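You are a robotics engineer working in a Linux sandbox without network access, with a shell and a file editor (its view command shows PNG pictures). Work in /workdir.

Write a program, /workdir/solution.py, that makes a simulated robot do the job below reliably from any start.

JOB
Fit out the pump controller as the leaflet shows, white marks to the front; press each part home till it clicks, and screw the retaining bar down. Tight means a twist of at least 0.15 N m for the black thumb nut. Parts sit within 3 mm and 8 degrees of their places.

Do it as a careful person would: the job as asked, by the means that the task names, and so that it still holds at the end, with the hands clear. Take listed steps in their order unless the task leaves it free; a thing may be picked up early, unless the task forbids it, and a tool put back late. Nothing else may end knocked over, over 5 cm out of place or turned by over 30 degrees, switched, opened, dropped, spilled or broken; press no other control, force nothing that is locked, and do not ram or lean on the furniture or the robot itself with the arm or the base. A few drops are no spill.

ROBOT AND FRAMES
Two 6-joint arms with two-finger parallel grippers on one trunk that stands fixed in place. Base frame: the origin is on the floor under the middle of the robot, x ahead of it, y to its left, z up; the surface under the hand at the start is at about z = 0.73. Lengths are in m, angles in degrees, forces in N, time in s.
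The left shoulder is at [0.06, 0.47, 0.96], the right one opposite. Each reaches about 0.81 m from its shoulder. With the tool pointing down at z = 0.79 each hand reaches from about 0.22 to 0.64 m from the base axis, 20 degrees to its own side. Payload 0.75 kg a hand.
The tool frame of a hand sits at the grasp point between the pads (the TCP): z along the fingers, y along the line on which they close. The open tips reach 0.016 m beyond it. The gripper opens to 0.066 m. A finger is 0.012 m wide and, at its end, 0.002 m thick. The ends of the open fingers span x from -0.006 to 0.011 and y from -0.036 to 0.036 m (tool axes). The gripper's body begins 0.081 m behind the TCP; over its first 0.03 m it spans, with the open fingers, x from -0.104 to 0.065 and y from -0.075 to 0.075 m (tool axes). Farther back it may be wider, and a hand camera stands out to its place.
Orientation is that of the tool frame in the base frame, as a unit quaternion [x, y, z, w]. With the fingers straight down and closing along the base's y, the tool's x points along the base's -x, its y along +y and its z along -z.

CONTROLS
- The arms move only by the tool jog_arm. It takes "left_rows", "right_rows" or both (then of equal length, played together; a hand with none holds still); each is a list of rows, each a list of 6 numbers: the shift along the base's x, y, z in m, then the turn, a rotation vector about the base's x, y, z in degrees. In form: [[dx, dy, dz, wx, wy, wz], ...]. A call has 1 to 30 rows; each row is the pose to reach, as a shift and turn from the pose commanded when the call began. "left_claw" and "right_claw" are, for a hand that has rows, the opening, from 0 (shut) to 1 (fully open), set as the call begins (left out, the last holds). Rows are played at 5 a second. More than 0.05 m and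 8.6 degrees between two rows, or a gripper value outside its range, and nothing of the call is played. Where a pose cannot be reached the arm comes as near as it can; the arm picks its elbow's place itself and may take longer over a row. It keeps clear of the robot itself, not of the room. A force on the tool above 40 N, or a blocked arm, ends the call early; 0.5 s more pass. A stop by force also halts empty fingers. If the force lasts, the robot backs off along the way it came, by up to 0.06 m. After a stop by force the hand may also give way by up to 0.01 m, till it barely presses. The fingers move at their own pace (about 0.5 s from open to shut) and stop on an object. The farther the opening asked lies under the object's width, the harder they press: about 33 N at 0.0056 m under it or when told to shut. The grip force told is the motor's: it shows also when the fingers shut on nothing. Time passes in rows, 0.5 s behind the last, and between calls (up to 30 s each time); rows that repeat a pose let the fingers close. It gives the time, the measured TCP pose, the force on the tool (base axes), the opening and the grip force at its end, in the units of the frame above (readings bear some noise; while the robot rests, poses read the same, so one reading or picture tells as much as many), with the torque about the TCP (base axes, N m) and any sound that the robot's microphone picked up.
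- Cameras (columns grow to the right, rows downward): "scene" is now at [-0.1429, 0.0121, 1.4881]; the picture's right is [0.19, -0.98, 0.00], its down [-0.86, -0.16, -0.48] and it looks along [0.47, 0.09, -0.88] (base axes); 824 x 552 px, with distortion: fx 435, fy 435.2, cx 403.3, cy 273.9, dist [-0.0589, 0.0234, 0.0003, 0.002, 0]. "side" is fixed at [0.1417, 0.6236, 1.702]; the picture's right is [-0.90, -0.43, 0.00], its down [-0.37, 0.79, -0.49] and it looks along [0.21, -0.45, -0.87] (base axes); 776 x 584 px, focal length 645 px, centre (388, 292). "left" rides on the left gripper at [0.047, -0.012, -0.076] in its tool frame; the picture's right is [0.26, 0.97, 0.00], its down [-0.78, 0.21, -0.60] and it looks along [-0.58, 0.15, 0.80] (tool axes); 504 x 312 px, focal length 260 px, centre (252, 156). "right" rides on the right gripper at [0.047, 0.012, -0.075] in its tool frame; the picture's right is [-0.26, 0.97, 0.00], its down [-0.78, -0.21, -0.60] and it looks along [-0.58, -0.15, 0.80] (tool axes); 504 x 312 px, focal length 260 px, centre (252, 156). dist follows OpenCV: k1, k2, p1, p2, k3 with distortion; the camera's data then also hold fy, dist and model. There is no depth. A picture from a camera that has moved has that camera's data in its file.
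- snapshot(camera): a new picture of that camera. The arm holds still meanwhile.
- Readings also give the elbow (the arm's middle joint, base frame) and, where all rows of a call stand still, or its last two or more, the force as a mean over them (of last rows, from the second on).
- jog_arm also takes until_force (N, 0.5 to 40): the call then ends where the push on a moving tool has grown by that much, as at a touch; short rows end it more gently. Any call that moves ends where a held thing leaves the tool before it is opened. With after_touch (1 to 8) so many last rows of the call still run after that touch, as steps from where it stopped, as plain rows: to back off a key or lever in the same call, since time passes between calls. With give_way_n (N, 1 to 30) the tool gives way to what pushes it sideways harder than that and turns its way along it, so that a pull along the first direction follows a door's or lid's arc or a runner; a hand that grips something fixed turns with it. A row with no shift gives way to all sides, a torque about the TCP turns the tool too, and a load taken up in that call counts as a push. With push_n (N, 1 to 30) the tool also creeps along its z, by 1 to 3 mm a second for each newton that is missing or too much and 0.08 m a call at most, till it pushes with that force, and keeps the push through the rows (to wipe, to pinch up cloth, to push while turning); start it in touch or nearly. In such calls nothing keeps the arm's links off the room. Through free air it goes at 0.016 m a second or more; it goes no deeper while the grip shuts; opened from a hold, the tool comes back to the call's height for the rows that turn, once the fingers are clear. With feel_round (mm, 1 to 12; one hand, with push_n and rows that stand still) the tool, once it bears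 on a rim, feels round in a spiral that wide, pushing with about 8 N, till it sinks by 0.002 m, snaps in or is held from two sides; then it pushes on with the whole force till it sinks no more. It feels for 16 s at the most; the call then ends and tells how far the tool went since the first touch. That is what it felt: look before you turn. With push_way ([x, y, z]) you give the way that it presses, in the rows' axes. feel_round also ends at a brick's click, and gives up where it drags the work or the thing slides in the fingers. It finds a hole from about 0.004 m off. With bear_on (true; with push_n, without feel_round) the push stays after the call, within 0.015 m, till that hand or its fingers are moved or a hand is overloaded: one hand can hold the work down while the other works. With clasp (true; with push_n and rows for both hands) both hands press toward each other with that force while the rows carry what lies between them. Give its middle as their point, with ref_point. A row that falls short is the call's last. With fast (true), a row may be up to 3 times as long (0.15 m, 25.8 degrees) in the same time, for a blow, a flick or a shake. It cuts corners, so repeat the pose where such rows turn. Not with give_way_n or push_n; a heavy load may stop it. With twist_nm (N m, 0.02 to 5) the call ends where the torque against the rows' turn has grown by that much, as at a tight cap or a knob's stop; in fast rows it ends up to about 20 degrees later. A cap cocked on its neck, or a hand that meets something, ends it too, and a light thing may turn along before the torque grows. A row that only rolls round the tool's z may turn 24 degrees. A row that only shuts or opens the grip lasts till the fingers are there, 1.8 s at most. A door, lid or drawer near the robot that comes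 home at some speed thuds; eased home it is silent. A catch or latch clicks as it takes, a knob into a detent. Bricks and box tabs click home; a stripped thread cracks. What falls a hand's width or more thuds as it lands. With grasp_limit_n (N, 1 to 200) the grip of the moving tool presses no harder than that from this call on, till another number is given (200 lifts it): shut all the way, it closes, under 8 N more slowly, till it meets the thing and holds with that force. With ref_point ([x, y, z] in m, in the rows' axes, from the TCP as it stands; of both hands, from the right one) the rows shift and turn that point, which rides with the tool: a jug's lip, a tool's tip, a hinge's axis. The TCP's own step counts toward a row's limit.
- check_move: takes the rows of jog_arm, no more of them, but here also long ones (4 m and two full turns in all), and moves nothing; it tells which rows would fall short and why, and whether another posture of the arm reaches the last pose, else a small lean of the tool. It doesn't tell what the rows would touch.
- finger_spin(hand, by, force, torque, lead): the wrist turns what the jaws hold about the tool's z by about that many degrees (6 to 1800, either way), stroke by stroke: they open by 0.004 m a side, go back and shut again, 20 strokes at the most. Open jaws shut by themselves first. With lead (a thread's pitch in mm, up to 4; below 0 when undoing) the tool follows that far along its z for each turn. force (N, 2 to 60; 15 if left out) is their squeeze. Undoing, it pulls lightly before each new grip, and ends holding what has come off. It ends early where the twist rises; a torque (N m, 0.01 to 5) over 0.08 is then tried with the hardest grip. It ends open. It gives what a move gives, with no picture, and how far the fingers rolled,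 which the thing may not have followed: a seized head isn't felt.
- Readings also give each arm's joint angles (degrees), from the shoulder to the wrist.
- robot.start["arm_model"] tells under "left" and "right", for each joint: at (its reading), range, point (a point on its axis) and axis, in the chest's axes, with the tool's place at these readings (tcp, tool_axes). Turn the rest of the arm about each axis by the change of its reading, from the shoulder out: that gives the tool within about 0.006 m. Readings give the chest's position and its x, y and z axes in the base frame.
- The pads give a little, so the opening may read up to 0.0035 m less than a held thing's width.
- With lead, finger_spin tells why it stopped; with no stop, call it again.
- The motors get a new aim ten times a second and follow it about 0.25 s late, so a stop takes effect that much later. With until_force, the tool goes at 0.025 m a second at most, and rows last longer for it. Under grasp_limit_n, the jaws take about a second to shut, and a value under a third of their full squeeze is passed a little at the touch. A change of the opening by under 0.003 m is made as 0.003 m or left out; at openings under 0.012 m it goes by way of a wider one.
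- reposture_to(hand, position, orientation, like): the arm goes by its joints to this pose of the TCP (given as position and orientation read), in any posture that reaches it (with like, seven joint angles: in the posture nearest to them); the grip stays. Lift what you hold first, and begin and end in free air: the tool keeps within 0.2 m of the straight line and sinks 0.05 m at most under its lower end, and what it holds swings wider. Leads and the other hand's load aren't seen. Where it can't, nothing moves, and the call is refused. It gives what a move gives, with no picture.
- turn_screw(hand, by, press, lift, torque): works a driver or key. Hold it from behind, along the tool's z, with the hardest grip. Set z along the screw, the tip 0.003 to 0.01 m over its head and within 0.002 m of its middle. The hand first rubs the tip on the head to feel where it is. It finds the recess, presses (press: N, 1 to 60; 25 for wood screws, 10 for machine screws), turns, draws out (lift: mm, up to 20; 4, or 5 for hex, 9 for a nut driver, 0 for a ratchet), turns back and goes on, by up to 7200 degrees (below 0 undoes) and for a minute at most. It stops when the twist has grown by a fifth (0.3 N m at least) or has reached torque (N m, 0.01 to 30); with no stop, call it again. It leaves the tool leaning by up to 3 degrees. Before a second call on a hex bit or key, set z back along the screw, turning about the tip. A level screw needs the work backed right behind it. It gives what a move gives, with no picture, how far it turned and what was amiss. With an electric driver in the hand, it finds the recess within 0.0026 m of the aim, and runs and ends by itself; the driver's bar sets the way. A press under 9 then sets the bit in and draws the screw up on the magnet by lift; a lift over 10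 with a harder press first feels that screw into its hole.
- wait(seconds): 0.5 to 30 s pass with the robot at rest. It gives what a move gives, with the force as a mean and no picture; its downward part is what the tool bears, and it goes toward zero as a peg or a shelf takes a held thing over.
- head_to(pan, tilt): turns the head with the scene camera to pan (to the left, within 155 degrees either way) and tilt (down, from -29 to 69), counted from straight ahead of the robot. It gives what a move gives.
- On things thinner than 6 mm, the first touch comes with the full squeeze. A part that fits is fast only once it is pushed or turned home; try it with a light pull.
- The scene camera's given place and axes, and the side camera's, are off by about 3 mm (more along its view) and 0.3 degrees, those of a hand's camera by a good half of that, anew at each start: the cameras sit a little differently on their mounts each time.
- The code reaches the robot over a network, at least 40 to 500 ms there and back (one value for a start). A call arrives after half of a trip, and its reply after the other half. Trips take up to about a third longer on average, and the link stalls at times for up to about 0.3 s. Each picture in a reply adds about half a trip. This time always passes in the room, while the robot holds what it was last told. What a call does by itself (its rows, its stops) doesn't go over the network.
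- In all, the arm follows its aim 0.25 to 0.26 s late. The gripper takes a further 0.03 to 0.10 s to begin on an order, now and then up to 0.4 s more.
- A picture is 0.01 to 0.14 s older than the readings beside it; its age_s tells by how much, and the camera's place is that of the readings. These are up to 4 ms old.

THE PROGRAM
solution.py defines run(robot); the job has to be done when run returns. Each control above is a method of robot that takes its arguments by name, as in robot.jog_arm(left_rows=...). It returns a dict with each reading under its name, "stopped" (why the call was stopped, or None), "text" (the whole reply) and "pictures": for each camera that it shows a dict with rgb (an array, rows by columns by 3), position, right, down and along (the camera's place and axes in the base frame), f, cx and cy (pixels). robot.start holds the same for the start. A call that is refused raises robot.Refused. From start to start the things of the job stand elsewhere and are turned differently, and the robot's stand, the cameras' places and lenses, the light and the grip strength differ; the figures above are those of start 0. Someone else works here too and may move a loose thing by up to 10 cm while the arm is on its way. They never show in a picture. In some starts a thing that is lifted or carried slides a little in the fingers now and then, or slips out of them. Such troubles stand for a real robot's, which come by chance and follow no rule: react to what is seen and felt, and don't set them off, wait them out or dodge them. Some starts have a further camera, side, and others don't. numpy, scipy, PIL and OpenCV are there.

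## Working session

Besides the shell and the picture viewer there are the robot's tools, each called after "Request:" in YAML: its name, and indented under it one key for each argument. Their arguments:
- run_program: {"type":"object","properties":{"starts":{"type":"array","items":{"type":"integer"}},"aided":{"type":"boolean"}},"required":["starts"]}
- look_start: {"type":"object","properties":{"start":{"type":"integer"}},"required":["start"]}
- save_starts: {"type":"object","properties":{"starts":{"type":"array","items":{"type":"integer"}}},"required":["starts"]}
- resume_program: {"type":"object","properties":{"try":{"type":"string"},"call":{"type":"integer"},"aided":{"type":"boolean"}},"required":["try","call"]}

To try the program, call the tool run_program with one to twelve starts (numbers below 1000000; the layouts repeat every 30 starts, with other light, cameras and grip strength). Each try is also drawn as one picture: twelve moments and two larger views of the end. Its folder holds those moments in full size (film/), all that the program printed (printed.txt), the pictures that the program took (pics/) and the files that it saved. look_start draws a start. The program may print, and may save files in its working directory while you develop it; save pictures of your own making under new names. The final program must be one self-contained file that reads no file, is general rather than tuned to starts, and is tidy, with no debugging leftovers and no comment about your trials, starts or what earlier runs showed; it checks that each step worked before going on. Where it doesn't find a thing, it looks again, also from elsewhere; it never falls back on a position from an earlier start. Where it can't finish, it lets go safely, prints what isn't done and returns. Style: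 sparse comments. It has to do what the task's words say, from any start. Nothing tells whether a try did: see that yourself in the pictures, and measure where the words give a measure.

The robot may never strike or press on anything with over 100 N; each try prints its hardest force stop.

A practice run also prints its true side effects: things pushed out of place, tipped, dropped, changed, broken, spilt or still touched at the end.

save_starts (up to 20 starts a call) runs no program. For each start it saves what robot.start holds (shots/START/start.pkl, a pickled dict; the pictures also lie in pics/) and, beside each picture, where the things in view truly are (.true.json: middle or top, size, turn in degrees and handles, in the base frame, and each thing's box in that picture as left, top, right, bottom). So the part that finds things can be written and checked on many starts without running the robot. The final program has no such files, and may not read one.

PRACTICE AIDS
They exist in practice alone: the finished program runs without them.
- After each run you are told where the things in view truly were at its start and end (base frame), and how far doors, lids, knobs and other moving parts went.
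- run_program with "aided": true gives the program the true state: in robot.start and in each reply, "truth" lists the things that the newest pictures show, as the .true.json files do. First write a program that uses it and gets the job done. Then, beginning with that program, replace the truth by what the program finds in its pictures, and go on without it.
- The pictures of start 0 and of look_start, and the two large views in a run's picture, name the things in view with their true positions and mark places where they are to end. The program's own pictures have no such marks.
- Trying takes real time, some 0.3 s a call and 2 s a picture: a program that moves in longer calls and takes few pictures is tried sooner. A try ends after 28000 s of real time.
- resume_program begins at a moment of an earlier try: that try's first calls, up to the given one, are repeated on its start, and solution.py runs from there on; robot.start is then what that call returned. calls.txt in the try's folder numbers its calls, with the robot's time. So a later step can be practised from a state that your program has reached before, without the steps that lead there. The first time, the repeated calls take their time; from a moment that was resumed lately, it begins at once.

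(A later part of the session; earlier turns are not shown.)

View /workdir/runs/065_start134/film.png

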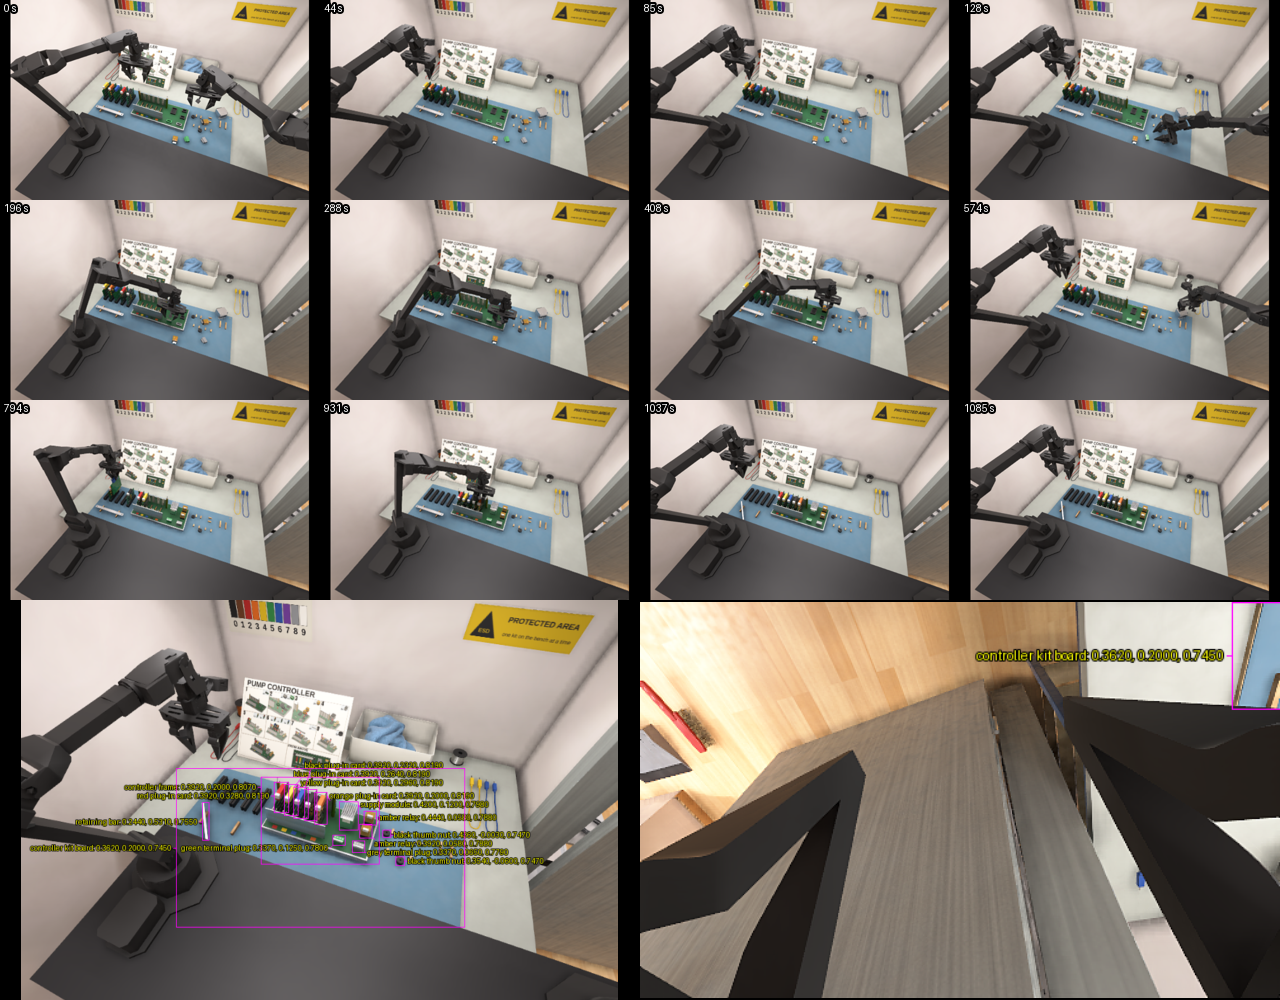

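```bash
cd /workdir && ls runs/065_start134/pics | grep png | tail -34 | tr '\n' ' '; cat pv.py; sed -n 405,436p runs/065_start134/calls.txt; cat src/work.py
```

```text
427_left.png 433_left.png 435_left.png 437_left.png 439_left.png 444_left.png 449_left.png 452_left.png 454_left.png 459_left.png 461_left.png 463_left.png 466_left.png 468_left.png 476_left.png 480_left.png 483_left.png 485_left.png 492_left.png 495_left.png 505_scene.png 508_left.png 510_left.png 512_left.png 514_left.png 523_scene.png 526_left.png 528_left.png 530_left.png 532_left.png 535_scene.png 537_left.png 540_scene.png 542_left.png from devlib import *
# pv.py run cols scale [cropmm] idx...   (idx like 5 or 3-9)
def load(run): return pickle.load(open(f'/workdir/runs/{run}/dev.pkl','rb'))
def getpic(d):
    d=dict(d); d['rgb']=cv2.imdecode(d['rgb'],1)[...,::-1].copy(); p=Picture(d); p.place,p.spread,p.cast=d['place'],d['spread'],d['cast']; p.fixed=Model(BOARD.solids+solids_at(FRAME,d['frame']))
    if d['mount'] is not None: p.hidden=p.cover(finger_model(d['gap']),inv(d['mount']),4)
    return p
if __name__=='__main__':
    K=kit(); ims=[]; cols,sc,crop=int(sys.argv[1]),float(sys.argv[2]),int(sys.argv[3])
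    for a in sys.argv[4:]:
        if 'start' in a: R=load(a); name=a; continue
        r=[int(x) for x in a.split('-')]
        for k in range(r[0],min(r[-1]+1,len(R['pics']))):
            d=R['pics'][k]; p=getpic(d); shown={i:T for i,T in d['show']}
            others=[(K[i].kind.model,T) for i,T in enumerate(d['poses']) if T is not None and i not in shown]
            L=[seen_from(p.place,[(K[i].kind.model,T),(p.fixed,pose())]+others) for i,T in shown.items()][-1:]
            if sc>0: L.append(seen_from(p.place,[(p.fixed,pose())]+others+[(K[i].kind.model,T) for i,T in shown.items()]))
            c=None
            if crop and shown:
                i,T=d['show'][-1]; c=(np.clip(p.pixels(apply(inv(p.place)@T,K[i].kind.centre)),0,p.size),crop)
            ims.append(overlay(p,L,sc=abs(sc),flip=d['cam']!='scene',crop=c,tag=f'{name[4:]} p{k} n{d["n"]}'+d['tag']))
    sheet(ims,cols)
405 892.9 s snapshot
406 895.5 s jog_arm
407 895.8 s snapshot
408 898.1 s jog_arm
409 899.9 s jog_arm
410 901.1 s jog_arm
411 904.2 s jog_arm
412 904.5 s snapshot
413 909.5 s jog_arm
414 909.9 s snapshot
415 912.0 s jog_arm
416 912.3 s snapshot
417 914.0 s reposture_to
418 915.1 s reposture_to
419 915.4 s snapshot
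420 920.0 s jog_arm
421 920.5 s snapshot
422 923.8 s jog_arm
423 926.0 s jog_arm
424 927.9 s jog_arm
425 929.3 s jog_arm
426 930.9 s jog_arm
427 933.0 s jog_arm
428 933.3 s snapshot
429 936.6 s jog_arm
430 938.4 s jog_arm
431 939.4 s reposture_to
432 939.8 s snapshot
433 943.7 s jog_arm
434 945.3 s jog_arm
435 945.7 s snapshot
436 950.6 s jog_arm


NUDGE, FINGER_END = .035, np.array([PAD_X, 0, TIP])


class Handler(Bench):
    """Picks things up and sets them down."""

    def way_out(self, arm, T, thing, gap):
        """The direction in which the hand gets clear of a thing: back along the fingers, or more upright where that is not free."""
        ways = unit(np.outer([0, .5, 1.5, 50], Z) - T[:3, 2])
        poses, room = shifted(T, ways[:, None] * np.linspace(.2, 1, 5)[:, None] * BACK_OFF), self.room(thing)
        free = np.minimum(arm.clearance(poses, room, gap).min(1), arm.clearance(poses[:, -1], room, max(gap, .05)))
        return ways[np.argmax(np.minimum(free, .004) - .002 * (arm.slack(poses[:, -1]) < 0))]

    def pick(self, arm, thing, hold, width):
        """Grips and lifts a thing; where it is not as expected, only what is known of it changes."""
        self.use(arm)
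        planned, gap = thing.pose, thing.kind.opening(width)
        way = self.way_out(arm, planned @ hold, thing, gap)
        backs = np.outer(np.arange(.02, .07, .003), way)
        back = backs[np.argmax(arm.clearance(shifted(planned @ hold, backs), Room([(thing.kind.model, planned)]), 0) > .003)]
        arm.travel(shifted(planned @ hold, way * max(BACK_OFF, norm(back) + .012)), self.room(), max(gap, .05))
        if not self.check(self.look(arm), thing):
            return
        if gap_between(planned @ hold, thing.pose @ hold)[0] > 6 or gap_between(planned, thing.pose)[1] > 6:
            return
        T = thing.pose @ hold
        arm.glide(shifted(T, back), claw=gap)
        arm.settle(shifted(T, back), 1.5, 2)
        stopped = arm.glide(T, step=6)
        if not stopped:
            arm.settle(T, 1.5, 1)
            off = unscrew(inv(T) @ arm.tool)
            arm.claw(0, grasp_limit_n=200)
        if stopped or not -5 * MM < arm.gap - width < 1.5 * MM:
            self.let_go(arm, thing, gap)
            thing.rough = True
            thing.shunned.append((arm, T))
            return
        arm.thing, arm.hold, arm.grasp, arm.width = thing, hold, inv(hold @ screw(off * [1, 0, 1, 0, 1, 0])), width
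        thing.pose, thing.doubts = None, 0
        arm.glide(shifted(arm.tool, Z * thing.kind.lift))
        self.study(arm, thing.kind.flips)

    def study(self, arm, flips=()):
        """Measures how the thing sits in the fingers; tells by how far (mm) it has moved in them."""
        thing, before = arm.thing, arm.grasp
        pic = self.look(arm)
        pic.hidden[:], pic.near_bias = False, .5
        tool = pic.place @ inv(arm.sense.mount)
        others = self.scenery(thing) + [(finger_model(arm.gap + MM), tool)]

        def fit_near(grasp, shift, turn, *options):
            spread = carried(inv(grasp) @ pose([PAD_X, 0, .01]), doubt(shift, turn))
            return part_fit(pic, thing.kind, tool @ grasp, others, spread, *options)

        firm = fit_near(before, [.6, .4, .6], [.7, .8, .7], (5, 3, 2))
        slides = np.outer([0, .008, .016][:3 if thing.kind.racked and firm.score < .45 else 1], -arm.tool[2, :3])
        loose = max((fit_near(grasp, [4, .5, 4], [2, 9, 2]) for grasp in shifted(before, slides)), key=lambda f: f.score)
        fit = firm if firm.score - .003 * firm.surprise > loose.score - .05 else loose
        if flips:
            fit.merit = max(fit.merit, loose.merit) + .03
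            flipped = [fit_near(arm.sense.mount @ fit.pose @ flip, [2.5, .5, 2.5], [2, 3, 2]) for flip in flips]
            fit, thing.votes = right_way(thing.votes, [fit] + flipped)
        arm.grasp = arm.sense.mount @ fit.pose
        if thing.kind is NUT:  # its knurled outline tells its distance less well than the place at which it was gripped
            sight = unit((arm.grasp - arm.sense.mount)[:3, 3])
            along, moved = np.array([sight, (arm.grasp - before)[:3, 3]]) @ before[:3, :3] * [1, 1, .5]
            arm.grasp = shifted(arm.grasp, -sight * (along @ moved) / (along @ along))
        return norm(apply(arm.grasp, thing.kind.model.corners) - apply(before, thing.kind.model.corners)).max() / MM

    def grip_deeper(self, arm):
        """Stands a card that has slid in the fingers on the board beside the rack, and slides the fingers down it again."""
        P = np.array([T @ pose(y * Y) for T in arm.thing.stands for y in (-.014, .014)])
        P = P[(arm.clearance(P @ arm.hold, self.room(), arm.width + .004) > MM) & (arm.slack(P @ arm.hold) > 1)]
        T = shifted(P, Z * .012) @ inv(arm.grasp)
        over = self.go_to_any(arm, T[np.argsort(np.sum(gap_between(arm.tool, T), 0))], self.room(), .003)
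        if not arm.glide(shifted(over, -Z * .018), step=3):
            arm.glide(shifted(over, -Z * .012) @ arm.grasp @ arm.hold, step=4, claw=arm.width + .003)
            arm.claw(0)
            arm.grasp = inv(arm.hold)
        arm.glide(shifted(arm.tool, Z * .03))
        self.study(arm)

    def pushes(self, arm, thing, aim, way):
        """Tool poses just before a thing from which the shut fingers can push it one way, through a point."""
        T = pose(aim - LEANS @ FINGER_END, LEANS)
        T = rng.permutation(T[arm.slack(T) > 2])[:80]
        if not len(T):
            return T
        steps = np.outer(np.arange(-.07, 0, .003), way)
        apart = Room([(thing.kind.model, thing.pose)]).clearance(apply(shifted(T[:, None], steps), hand_points(0)))
        starts = shifted(T, steps[(apart < .007).argmax(1) - 1])
        path = shifted(starts[:, None], np.vstack([np.outer(np.linspace(0, NUDGE + .01, 8), way), .03 * Z]))
        free = ((arm.slack(path) > 1) & (arm.clearance(path, self.room(thing), 0) > .002)).all(1)
        starts = starts[free & (apart[:, 0] > .007) & (apart.min(1) < -2.5 * MM)]
        return starts[np.argsort(starts[:, :3, 3] @ -way + .05 * np.abs(starts[:, :3, 2] @ way))]

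    def nudge(self, thing):
        """Pushes a thing that cannot be gripped where it lies towards a better place; a push off its middle turns it as well."""
        arm, (angle, side) = self.nearest_arm(thing.centre), grid(np.arange(0, 360, 30), [-1, 0, 1])
        ways, share = rot(Z, angle) @ X, np.linspace(.12, 1, 8)
        aims = apply(thing.pose, thing.kind.anchor) + np.cross(Z, ways) * side[:, None] * min(.4 * thing.kind.radius, .02)
        shifts = (ways[:, None] + .3 * Z) * NUDGE * share[:, None]
        path = pose(thing.centre + shifts, rot(Z, np.outer(-30 * side, share))) @ shifted(thing.pose, -thing.centre)
        ends = thing.centre + NUDGE * ways
        holds = np.isfinite(Planner(self, thing).rate(path[:, -1], True, 50)).sum((1, 2))
        costs = norm(ends - np.clip(ends, [-.13, -.35, 0], [0, .35, 1])) / .015 - np.log(holds + 1) + rng.uniform(0, 1.5, len(ways))
        free = self.room(thing).clearance(apply(path, thing.kind.skin)).min(1) > -1.5 * MM
        self.use(arm)
        for up, k in itertools.product((0, .005, .01), [k for k in np.argsort(costs) if free[k]][:14]):
            starts = self.pushes(arm, thing, aims[k] + Z * up, ways[k])
            if len(starts):
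                arm.claw(0)
                over = self.go_to_any(arm, shifted(starts, Z * .03), self.room(), .003)
                start = shifted(over, -Z * .03)
                arm.settle(over, 0, 1)
                arm.glide(start, step=4)
                arm.settle(start, 2, 1)
                arm.glide(shifted(start, ways[k] * (NUDGE + .01)), step=4)
                thing.pose, thing.last_seen = None, ends[k] * [1, 1, 0]
                arm.glide(shifted(arm.tool, Z * .03 - ways[k] * .008))
                return

    def release(self, arm, thing, gap, distance):
        arm.claw(gap)
        if arm.thing:
            arm.thing, thing.pose = None, arm.tool @ arm.grasp
        arm.glide(shifted(arm.tool, self.way_out(arm, arm.tool, thing, gap) * distance))

    def let_go(self, arm, thing, gap):
        """Opens the fingers, backs off and looks where the thing is now."""
        self.release(arm, thing, gap, BACK_OFF)
        self.check(self.look(arm), thing)

    def set_down(self, arm, P):
        thing = arm.thing
        arm.travel(shifted(P, Z * thing.kind.lift) @ inv(arm.grasp), self.room())
        if self.study(arm) > 3:
            return
        if self.into_rack(arm, P) if thing.kind.racked and P[2, 2] > .9 else self.onto_board(arm, P):
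            return self.let_go(arm, thing, thing.kind.opening(arm.width))
        arm.glide(shifted(P, Z * thing.kind.lift) @ inv(arm.grasp))
        thing.stops = []
        thing.shunned.append((arm, P @ inv(arm.grasp)))

    def letting_go(self, arm, P):
        """The tool's pose for setting the held thing down at P, or a little higher where the hand needs the room."""
        T = P @ inv(arm.grasp)
        headroom = self.room().headroom(apply(T, hand_points(arm.thing.kind.opening(arm.width), *EDGES)), 0)[0]
        return shifted(T, Z * np.clip(MM - headroom, 0, FALL))

    def onto_board(self, arm, P):
        T = self.letting_go(arm, P)
        arm.glide(shifted(T, Z * .005))
        arm.settle(shifted(T, Z * .005), 1.2, 2)
        return arm.lower(T, -.0015)

    def into_rack(self, arm, P):
        """Dips a card at places side by side until it finds the rack's narrow slot; tells whether it stands in it."""
        self.hold_still(arm, lambda: shifted(P, Z * .027) @ inv(arm.grasp), .6)
        for k, y in enumerate((0, 1, -1, 2, -2, .5, -.5, 1.5, -1.5, 3, -3)):
            place = shifted(P, Y * y * MM)
            T = place @ inv(arm.grasp)
            if k:
                arm.glide(shifted(T, Z * .027), step=4)
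                if self.study(arm) > 3:
                    break
                arm.settle(shifted(T, Z * .027), .4, 2, apply(arm.grasp, np.zeros((1, 3))))
            if arm.lower(T, .014) and arm.lower(T, .008):
                return arm.lower(self.letting_go(arm, place), -.0015)
        return False

    def hold_still(self, arm, goal, within):
        """Brings the tool to goal(), which depends on how the thing is held, as exactly as the camera tells."""
        arm.glide(goal())
        for _ in range(4):
            self.study(arm)
            before = arm.reply
            arm.settle(goal(), within, 2, apply(arm.grasp, arm.thing.kind.tips))
            if arm.reply is before:
                return
```

```bash
cd /workdir && cat src/plan.py
```

```text
BACK_OFF, FALL, REGRASP = .045, .006, 5
BOARD_TOP, RACK_TOP = ([-.165, -.41, 0], [.11, .41, 0]), ([.005, .25, .02], [.045, .37, .02])


class Planner:
    """Chooses holds and places to set a thing down, so that it gets from where it is to its seat."""

    def __init__(self, bench, thing):
        self.thing, self.kind, self.room, self.arms = thing, thing.kind, bench.room(thing), list(bench.arms.values())
        self.holder = next((arm for arm in self.arms if arm.thing is thing), None)
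        self.goals = thing.seat @ self.kind.goals
        self.consider(0)

    def consider(self, shallower):
        """Takes up the holds, with the present one last, and what each costs at the start and at the seat."""
        self.holds, self.widths, self.costs = self.kind.holds(shallower)
        if self.holder:
            present = [inv(self.holder.grasp)], [self.holder.width], [0]
            self.holds, self.widths, self.costs = map(np.concatenate, zip(self.kind.holds(shallower), present))
            self.first = np.full((1, 2, len(self.holds)), np.inf, 'f4')
            self.first[0, self.arms.index(self.holder), -1] = 0
        else:
            self.first = self.rate(self.thing.pose[None], True, 50)
        self.last = self.rate(shifted(self.goals, Z * self.kind.drop), True, self.kind.seat_tilt, self.kind.drop / 2, True)
        self.last += (self.goals[:, 2, :1, None] / .05) ** 2
        if self.holder and self.holder.gap > self.holder.width:  # it is caught askew, by its edges
            self.last[..., -1] += 15

    def places(self, count, any_face=False):
        """Free poses in which the thing can rest."""
        stands = np.reshape([T for T in self.thing.stands if self.room.clearance(apply(T, self.kind.centre)[None]) > .003], (-1, 4, 4))
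        if self.kind.racked and not any_face:
            return stands
        R = np.array([R for R, _ in self.kind.faces])[rng.choice(len(self.kind.faces), 8 * count, p=None if any_face else self.kind.liking)]
        on_rack = (rng.uniform(size=(len(R), 1)) < .1) & self.kind.racked
        spots = np.where(on_rack, rng.uniform(*RACK_TOP, (len(R), 3)), rng.uniform(*BOARD_TOP, (len(R), 3)))
        T = np.concatenate([np.reshape(self.thing.stops, (-1, 4, 4)), self.kind.resting(rot(Z, rng.uniform(0, 360, len(R))) @ R, spots)])
        T = T[np.all(np.abs(apply(T, self.kind.model.corners)[..., :2] - [-.03, 0]) < [.16, .435], (1, 2))]
        shadow = apply(T, 1.15 * self.kind.skin[::3] - .15 * self.kind.centre)
        shadow[..., 2] = apply(T, self.kind.model.corners)[..., 2:].min(-2)
        return np.concatenate([stands, T[self.room.headroom(shadow, 1)[0] > -MM][:count]])

    def rate(self, P, useful, usual_tilt, fall=0, exact=False):
        """What each hold of each arm costs at some poses of the thing; the present hold may let it fall a little, or be checked exactly."""
        costs = np.full((len(P), 2, len(self.holds)), np.inf, 'f4')
        tilt = np.arccos(np.clip(-P[:, 2, :3] @ self.holds[:, :3, 2].T, -1, 1)) / DEG
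        for width in np.unique(self.widths):
            pairs = np.argwhere((tilt < 62) & (self.widths == width) & useful)
            points = hand_points(self.kind.opening(width), *EDGES).astype('f4')
            for some in np.array_split(pairs, len(pairs) // 3000 + 1):
                T = P[some[:, 0]] @ self.holds[some[:, 1]]
                near, wide = self.room.headroom(apply(T.astype('f4'), points), 0, 1)
                present = (some[:, 1] == len(self.holds) - 1) & bool(self.holder)
                eased = near[present] + fall
                if exact and present.any():
                    way_down = shifted(T[present, None], np.outer([0, .005, .01, .02, .04], Z))
                    eased = np.maximum(eased, self.room.clearance(apply(way_down, hand_points(width + .006))).min(1) - MM)
                near[present] = np.maximum(near[present], np.minimum(eased, 1.3 * MM))
                free = (near > 1.2 * MM) & (self.room.headroom(apply(T, np.outer([-.14, -.2], Z)), 2)[0] > .035)
                (i, j), T = some[free].T, T[free]
                cost = 3 * MM / near[free] + 1.5 * (wide[free] < MM) + self.costs[j] / 2 + (tilt[i, j] / usual_tilt) ** 2
                for k, arm in enumerate(self.arms):
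                    slack = arm.slack(np.stack([T, shifted(T, -BACK_OFF * T[:, :3, 2]), shifted(T, self.kind.lift * Z)])).min(0)
                    failed = sum((norm((T - S)[:, :3, 3]) < .04) & (np.sum(T[:, :3, :3] * S[:3, :3], (1, 2)) > 2.8)
                                 for which, S in self.thing.shunned if which is arm)
                    costs[i, k, j] = np.where(slack > 1, cost + 8 / (np.abs(slack) + 1) + 2 * failed, np.inf)
        return costs

    def next_step(self):
        """The arm, its hold and its width, the pose to bring the thing to, and whether that is the seat."""
        goals = self.goals
        for count, effort, enough in (0, 0, 7), (1200, 0, 17), (1500, 1, 40), (1000, 2, 50), (1500, 3, np.inf):
            if effort > 1:
                self.consider(effort)
            if np.isinf(self.first).all():
                continue
            useful = np.isfinite(np.concatenate([self.first, self.last])).any((0, 1)) | (effort > 0)
            P = np.concatenate([[pose()], goals, self.places(count, effort > 2 or (effort > 1 and self.kind.racked))])
            costs = np.concatenate([self.first, self.last, self.rate(P[1 + len(goals):], useful, 50, FALL)])
            if self.holder:
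                costs[:, 1 - self.arms.index(self.holder), -1] = np.inf
            total, rows, columns = cheapest(costs.reshape(len(P), -1), 1 + len(goals))
            if total < enough:
                self.thing.stops = P[rows[:-1]]
                arm, hold = divmod(columns[0], len(self.holds))
                return self.arms[arm], self.holds[hold], self.widths[hold], P[rows[0]], rows[0] <= len(goals)
        raise Trouble('no way was found to bring the %s to its place' % self.thing.name)


def cheapest(costs, spots):
    """The cheapest way from row 0 to one of the rows before `spots`, setting down three times at most: cost, rows, columns."""
    best, holding, stages = (np.inf, [], []), costs[0], []
    for regrasps in range(4 if len(costs) > spots else 1):
        stages.append((holding, (holding + costs).min(1)))
        p = 1 + stages[-1][1][1:spots].argmin()
        if stages[-1][1][p] < best[0]:
            rows, columns = [p], []
            for k in range(regrasps, -1, -1):
                columns.insert(0, (stages[k][0] + costs[rows[0]]).argmin())
                if k:
                    rows.insert(0, spots + (stages[k - 1][1][spots:] + costs[spots:, columns[0]]).argmin())
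            best = stages[-1][1][p], rows, columns
        holding = (stages[-1][1][spots:, None] + costs[spots:]).min(0, initial=np.inf) + REGRASP
    return best
```

```bash
cd /workdir && python - <<'E'
import cv2, numpy as np
d='runs/065_start134/pics/'
names='466_left 468_left 476_left 480_left 483_left 485_left 492_left 495_left 508_left 510_left 526_left 537_left'.split()
ims=[]
for n in names:
    im=cv2.imread(d+n+'.png')[::-1,::-1].copy()
    cv2.putText(im,n,(5,18),0,.6,(0,255,255),2); ims.append(im)
cv2.imwrite('v/a.png',np.vstack([np.hstack(ims[i:i+3]) for i in range(0,12,3)]))
E
cat src/fallen.py; sed -n 1,200p src/fit.py
```

```text
class Witness:
    """A placed picture that tells how much better a part, in some poses, explains its colours than the known things do."""

    def __init__(self, pic, kind, others):
        self.pic, self.kind = pic, kind
        px = np.stack(np.meshgrid(*[np.arange(0, n, 2) for n in pic.size]), -1)
        parts = [trace(seen_from(pic.place, others), rays)[:2] for rays in np.array_split(pic.rays(px.reshape(-1, 2)), 8)]
        depth, due = (np.concatenate(part) for part in zip(*parts))
        tone = np.log(pic.sample(px, cv2.GaussianBlur(pic.rgb.astype('f4'), (0, 0), .8)) + 20) - pic.cast
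        known = cv2.dilate(np.nan_to_num(suits(tone, due.reshape(tone.shape)), nan=1), np.ones((2, 2)))
        self.gains = np.array([np.log((suits(tone, colour) + .1) / (known + .1)) * pic.shows(px) for colour in kind.model.colours], 'f4')
        self.depth = depth.reshape(known.shape)

    def gain(self, q, solid, gains):
        i, j = (np.clip(np.rint(k / 2), 0, n - 1).astype('i4') for k, n in zip(self.pic.pixels(q).T[::-1], self.depth.shape))
        return gains[solid, i.T, j.T] * (norm(q) < self.depth[i.T, j.T] + .004)

    def spots(self, points, solid):
        """How much the picture speaks for a solid of the part being at each of some points."""
        return self.gain(apply(inv(self.pic.place), points), solid, cv2.GaussianBlur(np.maximum(self.gains[solid], 0), (0, 0), 2)[None].repeat(solid + 1, 0))

    def support(self, T):
        ways, points, solids, weights = self.kind.aspects
        T = inv(self.pic.place) @ T
        view = (np.einsum('nk,nkj->nj', -apply(T, self.kind.centre), T[:, :3, :3]) @ ways.T).argmax(1)
        return (self.gain(apply(T.astype('f4'), points[view]), solids[view], self.gains) * weights[view]).sum(1)


def rough_poses(witnesses, kind, near):
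    """Different poses, of any tilt, that best explain the colours of some pictures."""
    solid = kind.model.cast(kind.anchor + Y, -Y[None])[1][0]
    points = near + np.c_[tuple(grid(*[np.arange(-.16, .16, .005)] * 2, np.arange(0, .19, .005)))]
    odds = np.sum([np.sqrt(w.spots(points, solid)) for w in witnesses], 0) ** 8 + 1e-9
    T = pose(points[rng.choice(len(points), 40000, p=odds / odds.sum(dtype='f8'))], Rotation.random(40000, rng).as_matrix())

    def support(T):
        T = T @ pose(-kind.anchor)
        sunk = np.maximum(-.012 - apply(T, kind.model.corners)[..., 2].min(-1), 0)
        return np.concatenate([sum(w.support(some) for w in witnesses) for some in np.array_split(T, len(T) // 4000 + 1)]) - sunk / MM

    score = support(T)
    for count, size in (400, 1), (300, .7), (200, .5), (120, .35), (80, .25), (80, .15):
        T = T[np.argsort(-score)[:count], None] @ screw(rng.normal(size=(count, 40, 6)) * np.repeat([5 * MM, 14 * DEG], 3) * size * (np.arange(40) > 0)[:, None])
        score = support(T.reshape(-1, 4, 4)).reshape(count, -1)
        T, score = T[np.arange(count), score.argmax(1)], score.max(1)
    chosen = []
    for S in T[np.argsort(-score)] @ pose(-kind.anchor):
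        if all(norm(apply(S, kind.model.corners) - apply(other, kind.model.corners)).max() > .15 * kind.radius for other in chosen):
            chosen.append(S)
    return chosen[:12]


def joint_fit(pics, kind, T, others):
    """The merit and the pose of a part fitted to some pictures one after the other."""
    for shift, turn, spans in (2, 3, None), (1, 1.5, (3, 2)):
        spread, merits, weights = at_centre(kind, T, shift, turn), [], []
        for pic in pics:
            fit = part_fit(pic, kind, T, others, spread + carried(inv(T), pic.spread), spans)
            T, spread = fit.on_board, inv(inv(spread) + inv(fit.noise + carried(inv(T), pic.spread)))
            merits.append(fit.merit)
            weights.append(np.sqrt(fit.length + 1))
    through = np.mean([seen_through(pic, seen_from(pic.place, [(kind.model, T)] + others)) for pic in pics])
    return np.average(merits, weights=weights) - max(through - .25, 0), T


def fallen_pose(pics, kind, near, others):
    """The merit and the pose of a part that has fallen near a point and may lie anyhow."""
    poses = rough_poses([Witness(pic, kind, others) for pic in pics], kind, near)
    fits = [joint_fit(pics, kind, T, others) for T in poses]
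    merit, T = max(fits, key=lambda f: f[0])
    if not kind.flips and T[2, 2] < 0:  # both its faces are alike
        T = T @ pose(kind.centre, rot(Y, 180)) @ pose(-kind.centre)
    return max([(merit, T)] + [joint_fit(pics, kind, T @ flip, others) for flip in kind.flips], key=lambda f: f[0])


def swung(point, x, y, roll, pitch):
    """A turn (degrees) about a point, with a level shift (mm)."""
    return pose(point + np.array([x, y, 0]) * MM, rot(X, roll) @ rot(Y, pitch)) @ pose(-point)


@contextlib.contextmanager
def shunning(arm, thing, T):
    """Notes a tool pose as one to avoid if the arm has trouble getting there."""
    try:
        yield
    except Trouble:
        thing.shunned.append((arm, T))
        raise


class Fitter(Handler):
    """Puts the parts in their places."""

    def fetch(self, thing):
        """Takes a thing, regripping it as needed, and holds it over its seat; gives the arm."""
        for _ in range(25):
            if self.busy and self.busy.thing and thing.kind.racked and (self.busy.grasp @ self.busy.hold)[2, 3] > .008:
                with contextlib.suppress(Lost, Trouble):
                    self.grip_deeper(self.busy)
            if not any(arm.thing for arm in self.arms.values()):
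                self.find(thing)
            try:
                arm, hold, width, P, is_seat = Planner(self, thing).next_step()
            except Trouble:
                if thing.pose is not None:
                    self.nudge(thing)
                raise
            with contextlib.suppress(Lost), shunning(arm, thing, (P if arm.thing else thing.pose) @ hold):
                if not arm.thing:
                    self.pick(arm, thing, hold, width)
                elif not is_seat:
                    self.set_down(arm, P)
                else:
                    thing.lean = pose(R=rot(Y, -np.arcsin(P[2, 0]) / DEG))
                    thing.seat = P @ inv(thing.lean)
                    arm.travel(self.over(arm, thing.kind.entry + .018), self.room())
                    if self.study(arm) < 3:
                        return arm
        raise Trouble('the %s could not be taken to its place' % thing.name)

    def over(self, arm, height, offset=pose()):
        """The tool's pose that holds the thing this high over its seat."""
        return shifted(arm.thing.seat @ offset @ arm.thing.lean, Z * height) @ inv(arm.grasp)

    def height(self, arm):
        tips = arm.thing.kind.tips
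        return (apply(arm.tool @ arm.grasp, tips) - apply(arm.thing.seat, tips))[:, 2].max()

    def aside(self, arm):
        """How far the held thing's tip is off its seat, along the seat's x and y."""
        tip = arm.thing.kind.tips.mean(0)
        return (apply(inv(arm.thing.seat) @ arm.tool @ arm.grasp, tip) - tip)[:2]

    def line_up(self, arm, height, offset, within=.5):
        self.hold_still(arm, lambda: self.over(arm, height, offset), within)

    def bear(self, arm, force):
        """Presses the held thing straight down, righting it about its tip."""
        seat, tip = arm.thing.seat, arm.thing.kind.tips.mean(0)
        upright = shifted(seat, apply(arm.tool @ arm.grasp, tip) - apply(seat, tip))
        return arm.bear(upright @ inv(arm.grasp), force, apply(arm.grasp, tip))

    def into_socket(self, arm, offset):
        """Brings a plug's tip into its socket and pushes it down; tells whether it is in."""
        entry = arm.thing.kind.entry
        self.line_up(arm, entry + .003, offset)
        arm.glide(self.over(arm, entry - .004, offset), step=2)
        self.bear(arm, 8)
        for reach in 2, 1.5:
            if self.height(arm) > entry - .0033 and not arm.clicks:
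                self.doubt_frame(2)
                arm.feel(reach, 12)
                self.bear(arm, 18)
        if self.height(arm) < entry - .0022:
            self.push(arm)
        self.bear(arm, 0)
        self.study(arm)
        return arm.clicks or (self.height(arm) < entry - .0015 and norm(self.aside(arm)) < .0025)

    def into_slot(self, arm, offset):
        """Dips a card's front corner between the guides, rights the card against the front one and pushes it down."""
        entry, corner = arm.thing.kind.entry, arm.thing.kind.tips[0]
        self.line_up(arm, entry + .008, offset @ swung(corner, 3, 0, 0, -5), 1)
        steps = (-4, 3, -5), (-4.5, -2.3, -5), (-6, -2.3, -2.5), (-8, -2, 0), (-11, 0, 0)
        way = [self.over(arm, entry + z * MM, offset @ swung(corner, x, 0, 0, pitch)) for z, x, pitch in steps]
        arm.follow(arm.sense.joints(np.array(way)), step=2.5, turn=1)
        self.study(arm)
        if self.height(arm) > entry - .005 or abs(self.aside(arm)[1]) > .004:
            return False
        for x, y, roll in (0, 0, 0), (-2, 1.5, 0), (0, 0, 1.5), (2, -1.5, 0), (0, 0, -1.5), (-3, 0, 1), (3, 0, -1), (0, 0, 0):
            offset = swung(Z * .035, x, y, roll, 0)
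            arm.glide(self.over(arm, .012, offset), step=4)
            arm.glide(self.over(arm, 0, offset), step=2)
            self.push(arm)
            if arm.clicks or self.height(arm) < .0025:
                break
        self.bear(arm, 0)
        self.study(arm)
        return arm.clicks or (.0015 < self.height(arm) < .007 and abs(self.aside(arm)[1]) < .003)

    def push(self, arm):
        """Pushes the held thing down, harder and harder, until it clicks."""
        force = 18
        self.doubt_frame(1)
        for _ in range(12):
            before = self.height(arm)
            if arm.clicks or force > (34 if before < .008 else 26) or self.bear(arm, force):
                break
            force += 8 * (before - self.height(arm) < .8 * MM)

    def rise(self, pic, thing):
        """How far a thing stands proud of its seat in a picture, or None if it is not on the seat."""
        def best(poses, spread):
            return max((part_fit(pic, thing.kind, T, self.scenery(thing), spread + carried(inv(T), pic.spread), (4, 2.5, 2)) for T in poses),
                       key=lambda f: f.score - .003 * f.surprise)

        fit = best(shifted(thing.seat, np.outer(np.arange(0, thing.kind.highest, .002), Z)), doubt([.3, .3, 1.5], [1.2, 1.2, .7]))
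        if fit.score <= .35 and thing.kind is NUT:  # it may sit cocked on its stud
            turns = rot(Z, np.arange(0, 360, 45))
            cocked = best(shifted(thing.seat @ pose(R=turns @ rot(X, 15) @ inv(turns)), Z * .007), doubt([1, 1, 2], [7, 7, .7]))
            return .007 if cocked.score > .48 else None
        return max((fit.on_board - thing.seat)[2, 3], 0) if fit.score > .35 else None

    def standing(self, arm, thing):
        """How far a placed thing stands proud of its seat, seen from where the hand is or else from near by; None if it is not there."""
        for distance in (0,) * (arm is self.busy) + (.08, .12):
            if distance:
                self.use(arm)
                self.view(arm, apply(thing.seat, thing.kind.centre), distance + thing.kind.radius)
            pic = self.look(arm)
            rise = self.rise(pic, thing)
            if rise is not None:
                thing.pose = shifted(thing.seat, Z * rise)
                return rise
        if not pic.placed or thing.caught:
            raise Trouble('the %s cannot be seen in its place' % thing.name)
        thing.placed, thing.last_seen = False, thing.centre * [1, 1, 0]
        self.check(pic, thing)

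    def poke(self, arm, thing, forces):
        """Presses on a thing's top with the shut fingers."""
        T = pose(apply(thing.pose, thing.kind.top) + Z * .025 - LEANS @ FINGER_END, LEANS)
        low = shifted(T, -Z * .032)
        T = T[(np.minimum(arm.slack(T), arm.slack(low)) > 2) & (arm.clearance(low, self.room(thing), 0) > .003)]
        arm.claw(0)
        over = self.go_to_any(arm, T[np.argsort(np.abs(arm.sense.joints(T) - arm.q).max(1) + 8 * T[:, 2, 2])], self.room(), .004)
        self.look(arm)
        arm.glide(shifted(over, -Z * .019))
        arm.settle(shifted(over, -Z * .019), 1, 2, FINGER_END[None])
        arm.glide(shifted(over, -Z * .026), step=2)
        self.doubt_frame(1)
        for force in forces:
            if arm.bear(shifted(over, Z * (arm.tool - over)[2, 3]), force, FINGER_END) or arm.clicks:
                break
        arm.glide(over, step=4)
        arm.claw(.05)
        arm.settle(arm.tool, 0, 1)

    def press_home(self, arm, thing):
        """Presses a thing that stands in its socket until it has clicked; tells whether it is home."""
        for forces in (12, 24, 31, 36), (20, 34, 48), (20, 34, 60), None:
            rise = self.standing(arm, thing)
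            if arm.clicks and (rise or 0) < .006:
                return True
            if rise is None or not forces:
                break
            self.poke(arm, thing, forces)
        thing.rough = True
        return False
```

View /workdir/v/a.png

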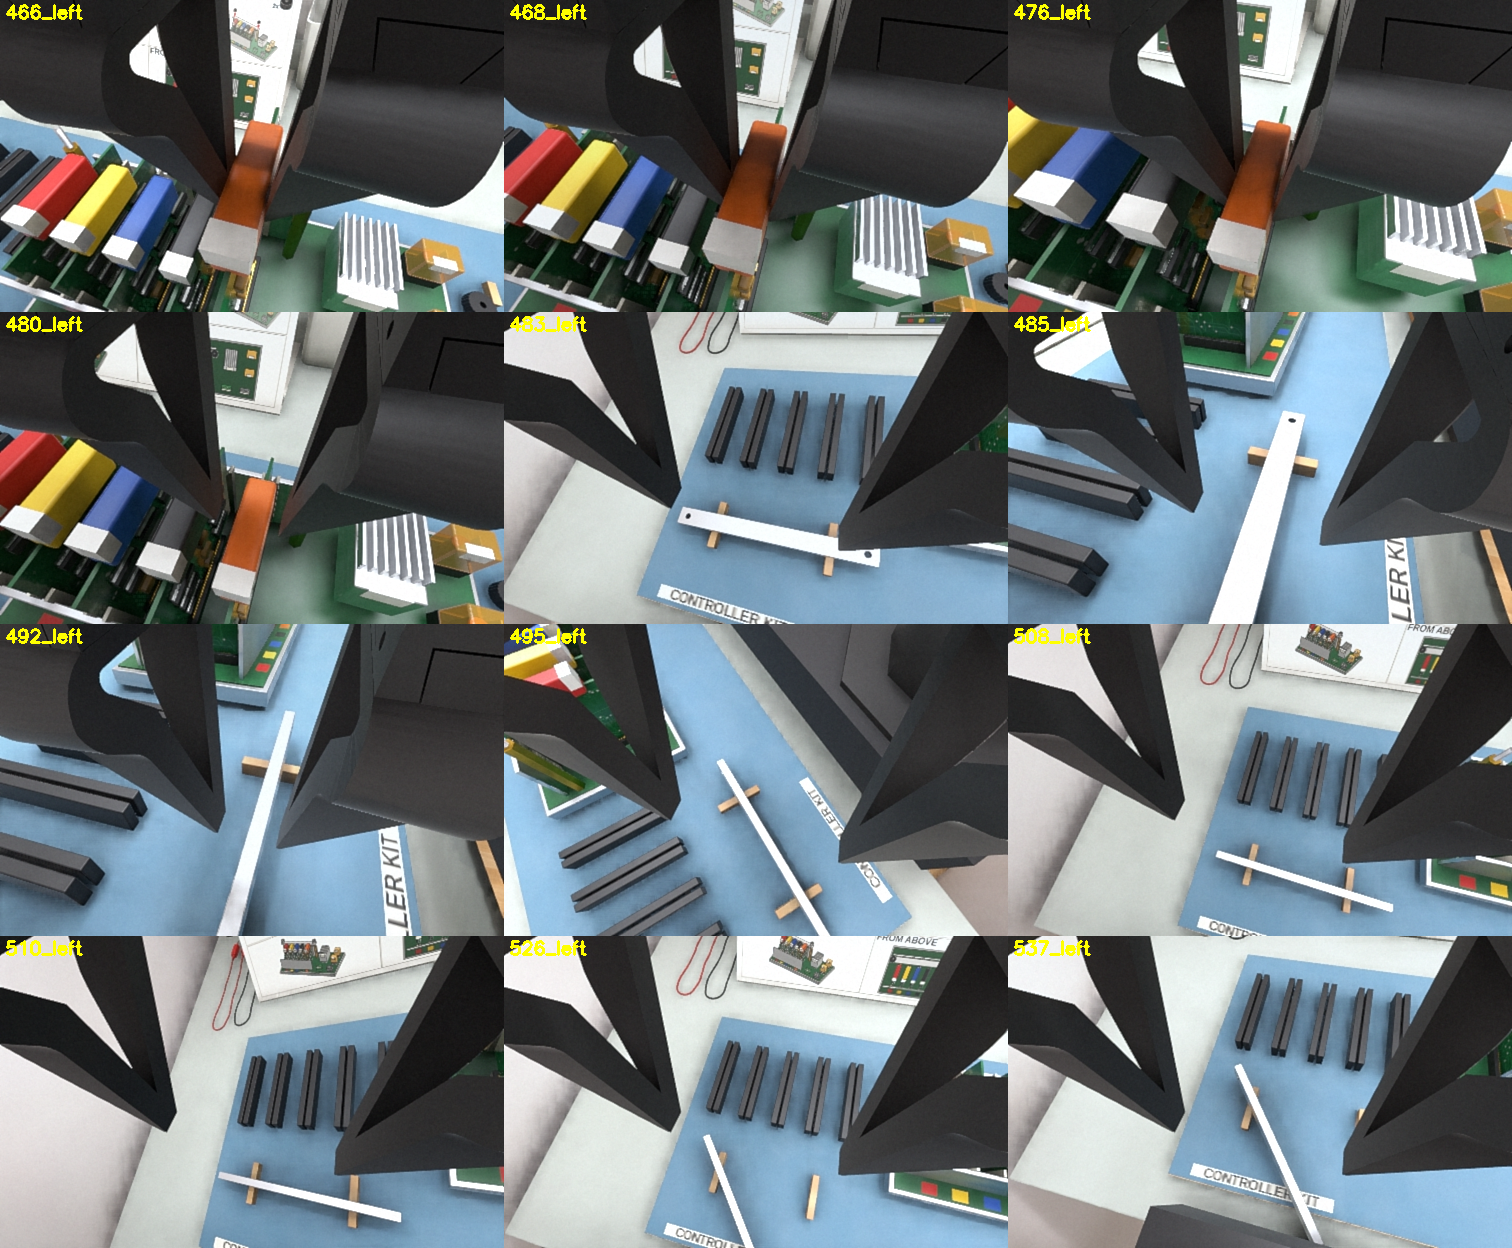

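```bash
cd /workdir && cat src/parts.py
```

```text
PAD_X, TIP = 3.8 * MM, 15.15 * MM
UPRIGHT, ON_FRONT, ON_BACK, ON_LEFT, ON_RIGHT, ON_TOP = np.eye(3), rot(Y, -90), rot(Y, 90), rot(X, -90), rot(X, 90), rot(X, 180)


class Kind:
    """A part's shape in its seated axes, the faces it may rest on with their oddness, and the ways to grip it."""

    def __init__(self, solids, centre, faces, grips, depths, yaws=np.arange(0, 360, 15), lift=.03, spare=.011, seat_tilt=22, likenesses=(0,), leans=(0,),
                 entry=.0083, drop=0, racked=False, tips=((0, 0, -8.3),), flips=(X, Y, Z)):
        self.model, self.centre, self.faces, self.yaws = Model(solids), np.array(centre) * MM, faces, yaws
        self.lift, self.spare, self.seat_tilt = lift, spare, seat_tilt
        self.goals = np.array([pose(R=rot(Z, yaw) @ rot(Y, lean)) for yaw in likenesses for lean in leans])
        liking = np.array([3 if R is UPRIGHT else odd == 0 for R, odd in faces])
        self.liking = liking / liking.sum()
        self.skin = self.model.skin(6)
        self.top = Z * self.model.high[:, 2].max()
        self.radius = norm(self.skin - self.centre).max()
        self.flips = [pose(self.centre + .002 * Z, rot(axis, 180)) @ pose(-self.centre - .002 * Z) for axis in flips]
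        self.anchor = np.array(grips[0][1]) * MM
        self.highest = .011 if racked else entry - .001
        self.grips, self.depths, self.entry, self.drop, self.racked, self.tips = grips, depths, entry, drop, racked, np.array(tips) * MM

    @functools.lru_cache(None)
    def holds(self, shallower):
        """Tool poses in the part's axes, with the width gripped and a cost for each; also some steps shallower than usual if asked."""
        poses, widths, costs = [], [], []
        depths = np.r_[self.depths, self.depths[-1] + np.diff(self.depths)[-1] * np.arange(1, shallower + 1)]
        for axis, point, width, cost in self.grips:
            side, angle, depth = grid([-1, 1], np.arange(0, 360, 5), np.arange(len(depths)))
            y, z = np.outer(side, axis), rot(axis, angle) @ (X if axis is Z else -Z)
            T = pose(np.array(point) * MM, np.stack([np.cross(y, z), y, z], -1))
            T = T @ pose(np.outer(depths[depth] * MM - TIP, Z) - PAD_X * X)
            free = self.model.distance(apply(T, hand_points((width + 4) * MM)), MM).min(-1) > 0
            poses += [T[free]]
            widths += [width * MM] * free.sum()
            from_behind = self.racked * (T[free, 0, 0] > 0)  # the hand's camera then hardly sees how a card is tilted
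            costs += [cost + (depth[free] / (len(self.depths) - 1)) ** 2 * 2.5 + 1.5 * from_behind]
        return np.concatenate(poses), np.array(widths), np.concatenate(costs)

    def aspects(self):
        """For many ways of looking at the part: the way, some points seen, their solids and their weights."""
        aspects = []
        for way in unit(rng.normal(size=(500, 3))):
            eye = self.centre + .27 * way
            rays = unit(np.cross(way, rng.uniform(-1, 1, (4000, 3))) * self.radius - .27 * way)
            depth, solid, _ = self.model.cast(eye, rays)
            hits = np.flatnonzero(solid >= 0)
            odds = np.bincount(solid[hits])[solid[hits]] ** -.5
            some = rng.choice(hits, 90, p=odds / odds.sum())
            aspects.append((way, (eye + rays[some] * depth[some, None]).astype('f4'), solid[some], np.full(90, odds.sum() / 90)))
        return [np.array(column) for column in zip(*aspects)]

    def opening(self, width):
        return min(width + self.spare, OPEN)

    def resting(self, R, place):
        """Poses turned by R with the centre over a place and the lowest point at its height."""
        corners = (self.model.corners - self.centre) @ np.swapaxes(R, -1, -2)
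        return pose(place - R @ self.centre - corners[..., 2:].min(-2) * Z, R)


def plug_kind(colour):
    solids = [box(-7.7, 7.7, -15.35, 15.35, 0, 17.6, colour), prism(keyed(0, 0, 4, 9, 12.05), -8.3, 0, colour),
              box(-8.2, -4.4, -14.7, 14.7, 11.4, 17.95, (215, 215, 215))]
    solids += [prism(disc(2.1, y, 2.5, 6), 16.6, 18, (200, 200, 200)) for y in (-11.45, -3.8, 3.8, 11.45)]
    faces = [(ON_FRONT, 0), (UPRIGHT, .02), (ON_BACK, .04), (ON_TOP, .05), (ON_LEFT, .05), (ON_RIGHT, .05)]
    return Kind(solids, (0, 0, 7.5), faces, [(Y, (0, 0, 9.5), 31, 0), (X, (0, 0, 9.5), 16, .5), (Z, (0, 0, 4.8), 26, 6)], (7, 5, 3))


def card_kind(colour):
    solids = [box(-50, 50, -.9, .9, 8, 88, CARD_GREEN), box(-36, 20, -.9, .9, 0, 8, (150, 120, 40), weight=.5),
              box(-30, 21.8, -6.8, 6.8, 84.5, 105.8, colour), box(-30.4, -20.8, -7.4, 7.4, 92.2, 106.8, WHITE)]
    grips = [(Y, (x, 0, 96), 14, cost) for x, cost in ((-4, 0), (-13, .5), (9, .5))] + [(X, (-4.4, 0, 99), 52, 6)]
    return Kind(solids, (-1, 0, 58), [(rot(X, 86.2), 0), (rot(X, -86.2), 0)], grips, (9, 6), lift=.075, entry=.0537, racked=True,
                tips=[(-50, 0, 8), (50, 0, 8)], flips=[Z])


AMBER, STEEL = (185, 135, 60), (185, 185, 190)
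RELAY = Kind([box(-10.2, 10.2, -13.75, 13.75, 5.1, 34.6, AMBER), box(-10.35, 10.35, -13.9, 13.9, 0, 5.1, BLACK),
              prism(keyed(0, 0, 6.1, 7, 10.1), -8.2, 0, METAL), box(-10.6, -5, -8, 8, 29, 35.2, WHITE, weight=.5)], (0, 0, 15),
             [(ON_FRONT, 0), (UPRIGHT, .02), (ON_BACK, .04), (ON_TOP, .05), (ON_LEFT, .05), (ON_RIGHT, .05)],
             [(Y, (0, 0, 18), 28, 0), (X, (0, 0, 18), 21, .5), (Z, (0, 0, 13.2), 43, 6)], (8, 5.5, 3))
FINS = [box(-19.1, 28.2, y - 1, y + 1, *z, colour, weight) for y in np.linspace(-18.25, 18.25, 7)
        for z, colour, weight in (((44.5, 54.75), (140, 140, 145), .08), ((54.75, 54.85), (210, 210, 212), .25))]
SUPPLY = Kind([box(-28.75, 28.75, -19.5, 19.5, 0, 44.5, STEEL), prism(keyed(0, 0, 20, 9, 12), -8.2, 0, BLACK),
               box(-29.5, -20.9, -12.2, 12.2, 29.9, 45.2, WHITE, weight=.7)] + FINS, (0, 0, 24),
              [(ON_LEFT, 0), (UPRIGHT, .02), (ON_RIGHT, .02), (ON_FRONT, .05), (ON_BACK, .05), (ON_TOP, .05)],
              [(Y, (0, 0, 25), 40, 0), (X, (0, 0, 25), 58, 1)] + [(X, (0, y, z), 58, 5) for y in (-9, 9) for z in (13, 37)]
              + [(Z, (x, y, 27.4), 55, 7) for x in (-12, 0, 15) for y in (-18.5, 18.5)], (10, 6, 3))
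BAR = Kind([box(-9, 9, -102, 102, 0, 8, (215, 215, 220))] + [prism(disc(0, y, 3.2, 8), -.05, 8.05, BLACK) for y in (-92, 92)], (0, 0, 4),
           [(UPRIGHT, 0), (ON_FRONT, .05)], [(X, (0, y, 4), 18, (y / 30) ** 2) for y in range(-96, 97, 16)], (4.5, 3), np.arange(0, 180, 5),
           spare=.005, seat_tilt=40, likenesses=(0, 180), leans=(0, -3, 3, -6, 6), entry=.02, drop=.006,
           tips=[(0, -92, 0), (0, 92, 0)], flips=())
NUT = Kind([prism(disc(0, 0, 11.3, 20), 0, 13.7, (75, 77, 83)), prism(disc(0, 0, 2.7, 8), -.05, 13.75, (10, 10, 10))], (0, 0, 7),
           [(UPRIGHT, 0)] + [(rot(Z, a) @ ON_FRONT, .05) for a in range(0, 180, 15)],
           [(rot(Z, a) @ Y, (0, 0, 8), 23, 0) for a in range(0, 180, 15)], (5, 3), np.zeros(1), spare=.009, seat_tilt=25, entry=.012, drop=.004, tips=[(0, 0, 0)], flips=())


class Thing:
    """A part, where it belongs and what is known of where it is."""

    def __init__(self, name, kind, look, seat, stands=()):
        self.name, self.kind, self.look, self.seat, self.stands = name, kind, look, pose(np.array(seat) * MM), stands
        self.pose, self.rough, self.merit, self.votes = None, True, 0, np.zeros(1 + len(kind.flips))
        self.last_seen, self.ruled_out, self.stops, self.shunned, self.doubts = None, [], [], [], 0
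        self.sure = .95 if look == 'grey' else .75  # plain grey is easily mistaken, so its fit has to be better
        self.lean, self.drift, self.placed, self.caught, self.done = pose(), 0, False, False, False

    @property
    def centre(self):
        return apply(self.pose, self.kind.centre)


def kit():
    """The parts in the order of the leaflet."""
    rack = [pose(np.array([25, y, 0]) * MM, rot(Z, yaw)) for y in RACK_Y for yaw in (0, 180)]
    return ([Thing(name + ' plug', plug_kind(colour), name, (-55, y, RIM)) for (name, colour), y in zip(PLUGS.items(), (-75, -135))]
            + [Thing(name + ' relay', RELAY, 'amber', (x, -142, RIM)) for name, x in (('rear', 52.2), ('front', 0))]
            + [Thing('supply module', SUPPLY, 'steel', (28.1, -80, RIM))]
            + [Thing(name + ' card', card_kind(colour), 'card', (0, SLOT_Y[name], 26), rack) for name, colour in CARDS.items()]
            + [Thing('retaining bar', BAR, 'bar', (38, 64, POST_TOP), [pose([-.105, .31, .0118])])]
            + [Thing(name + ' thumb nut', NUT, 'black', (x, y, POST_TOP + 8)) for name, (x, y) in zip(('left', 'right'), POSTS)])
```

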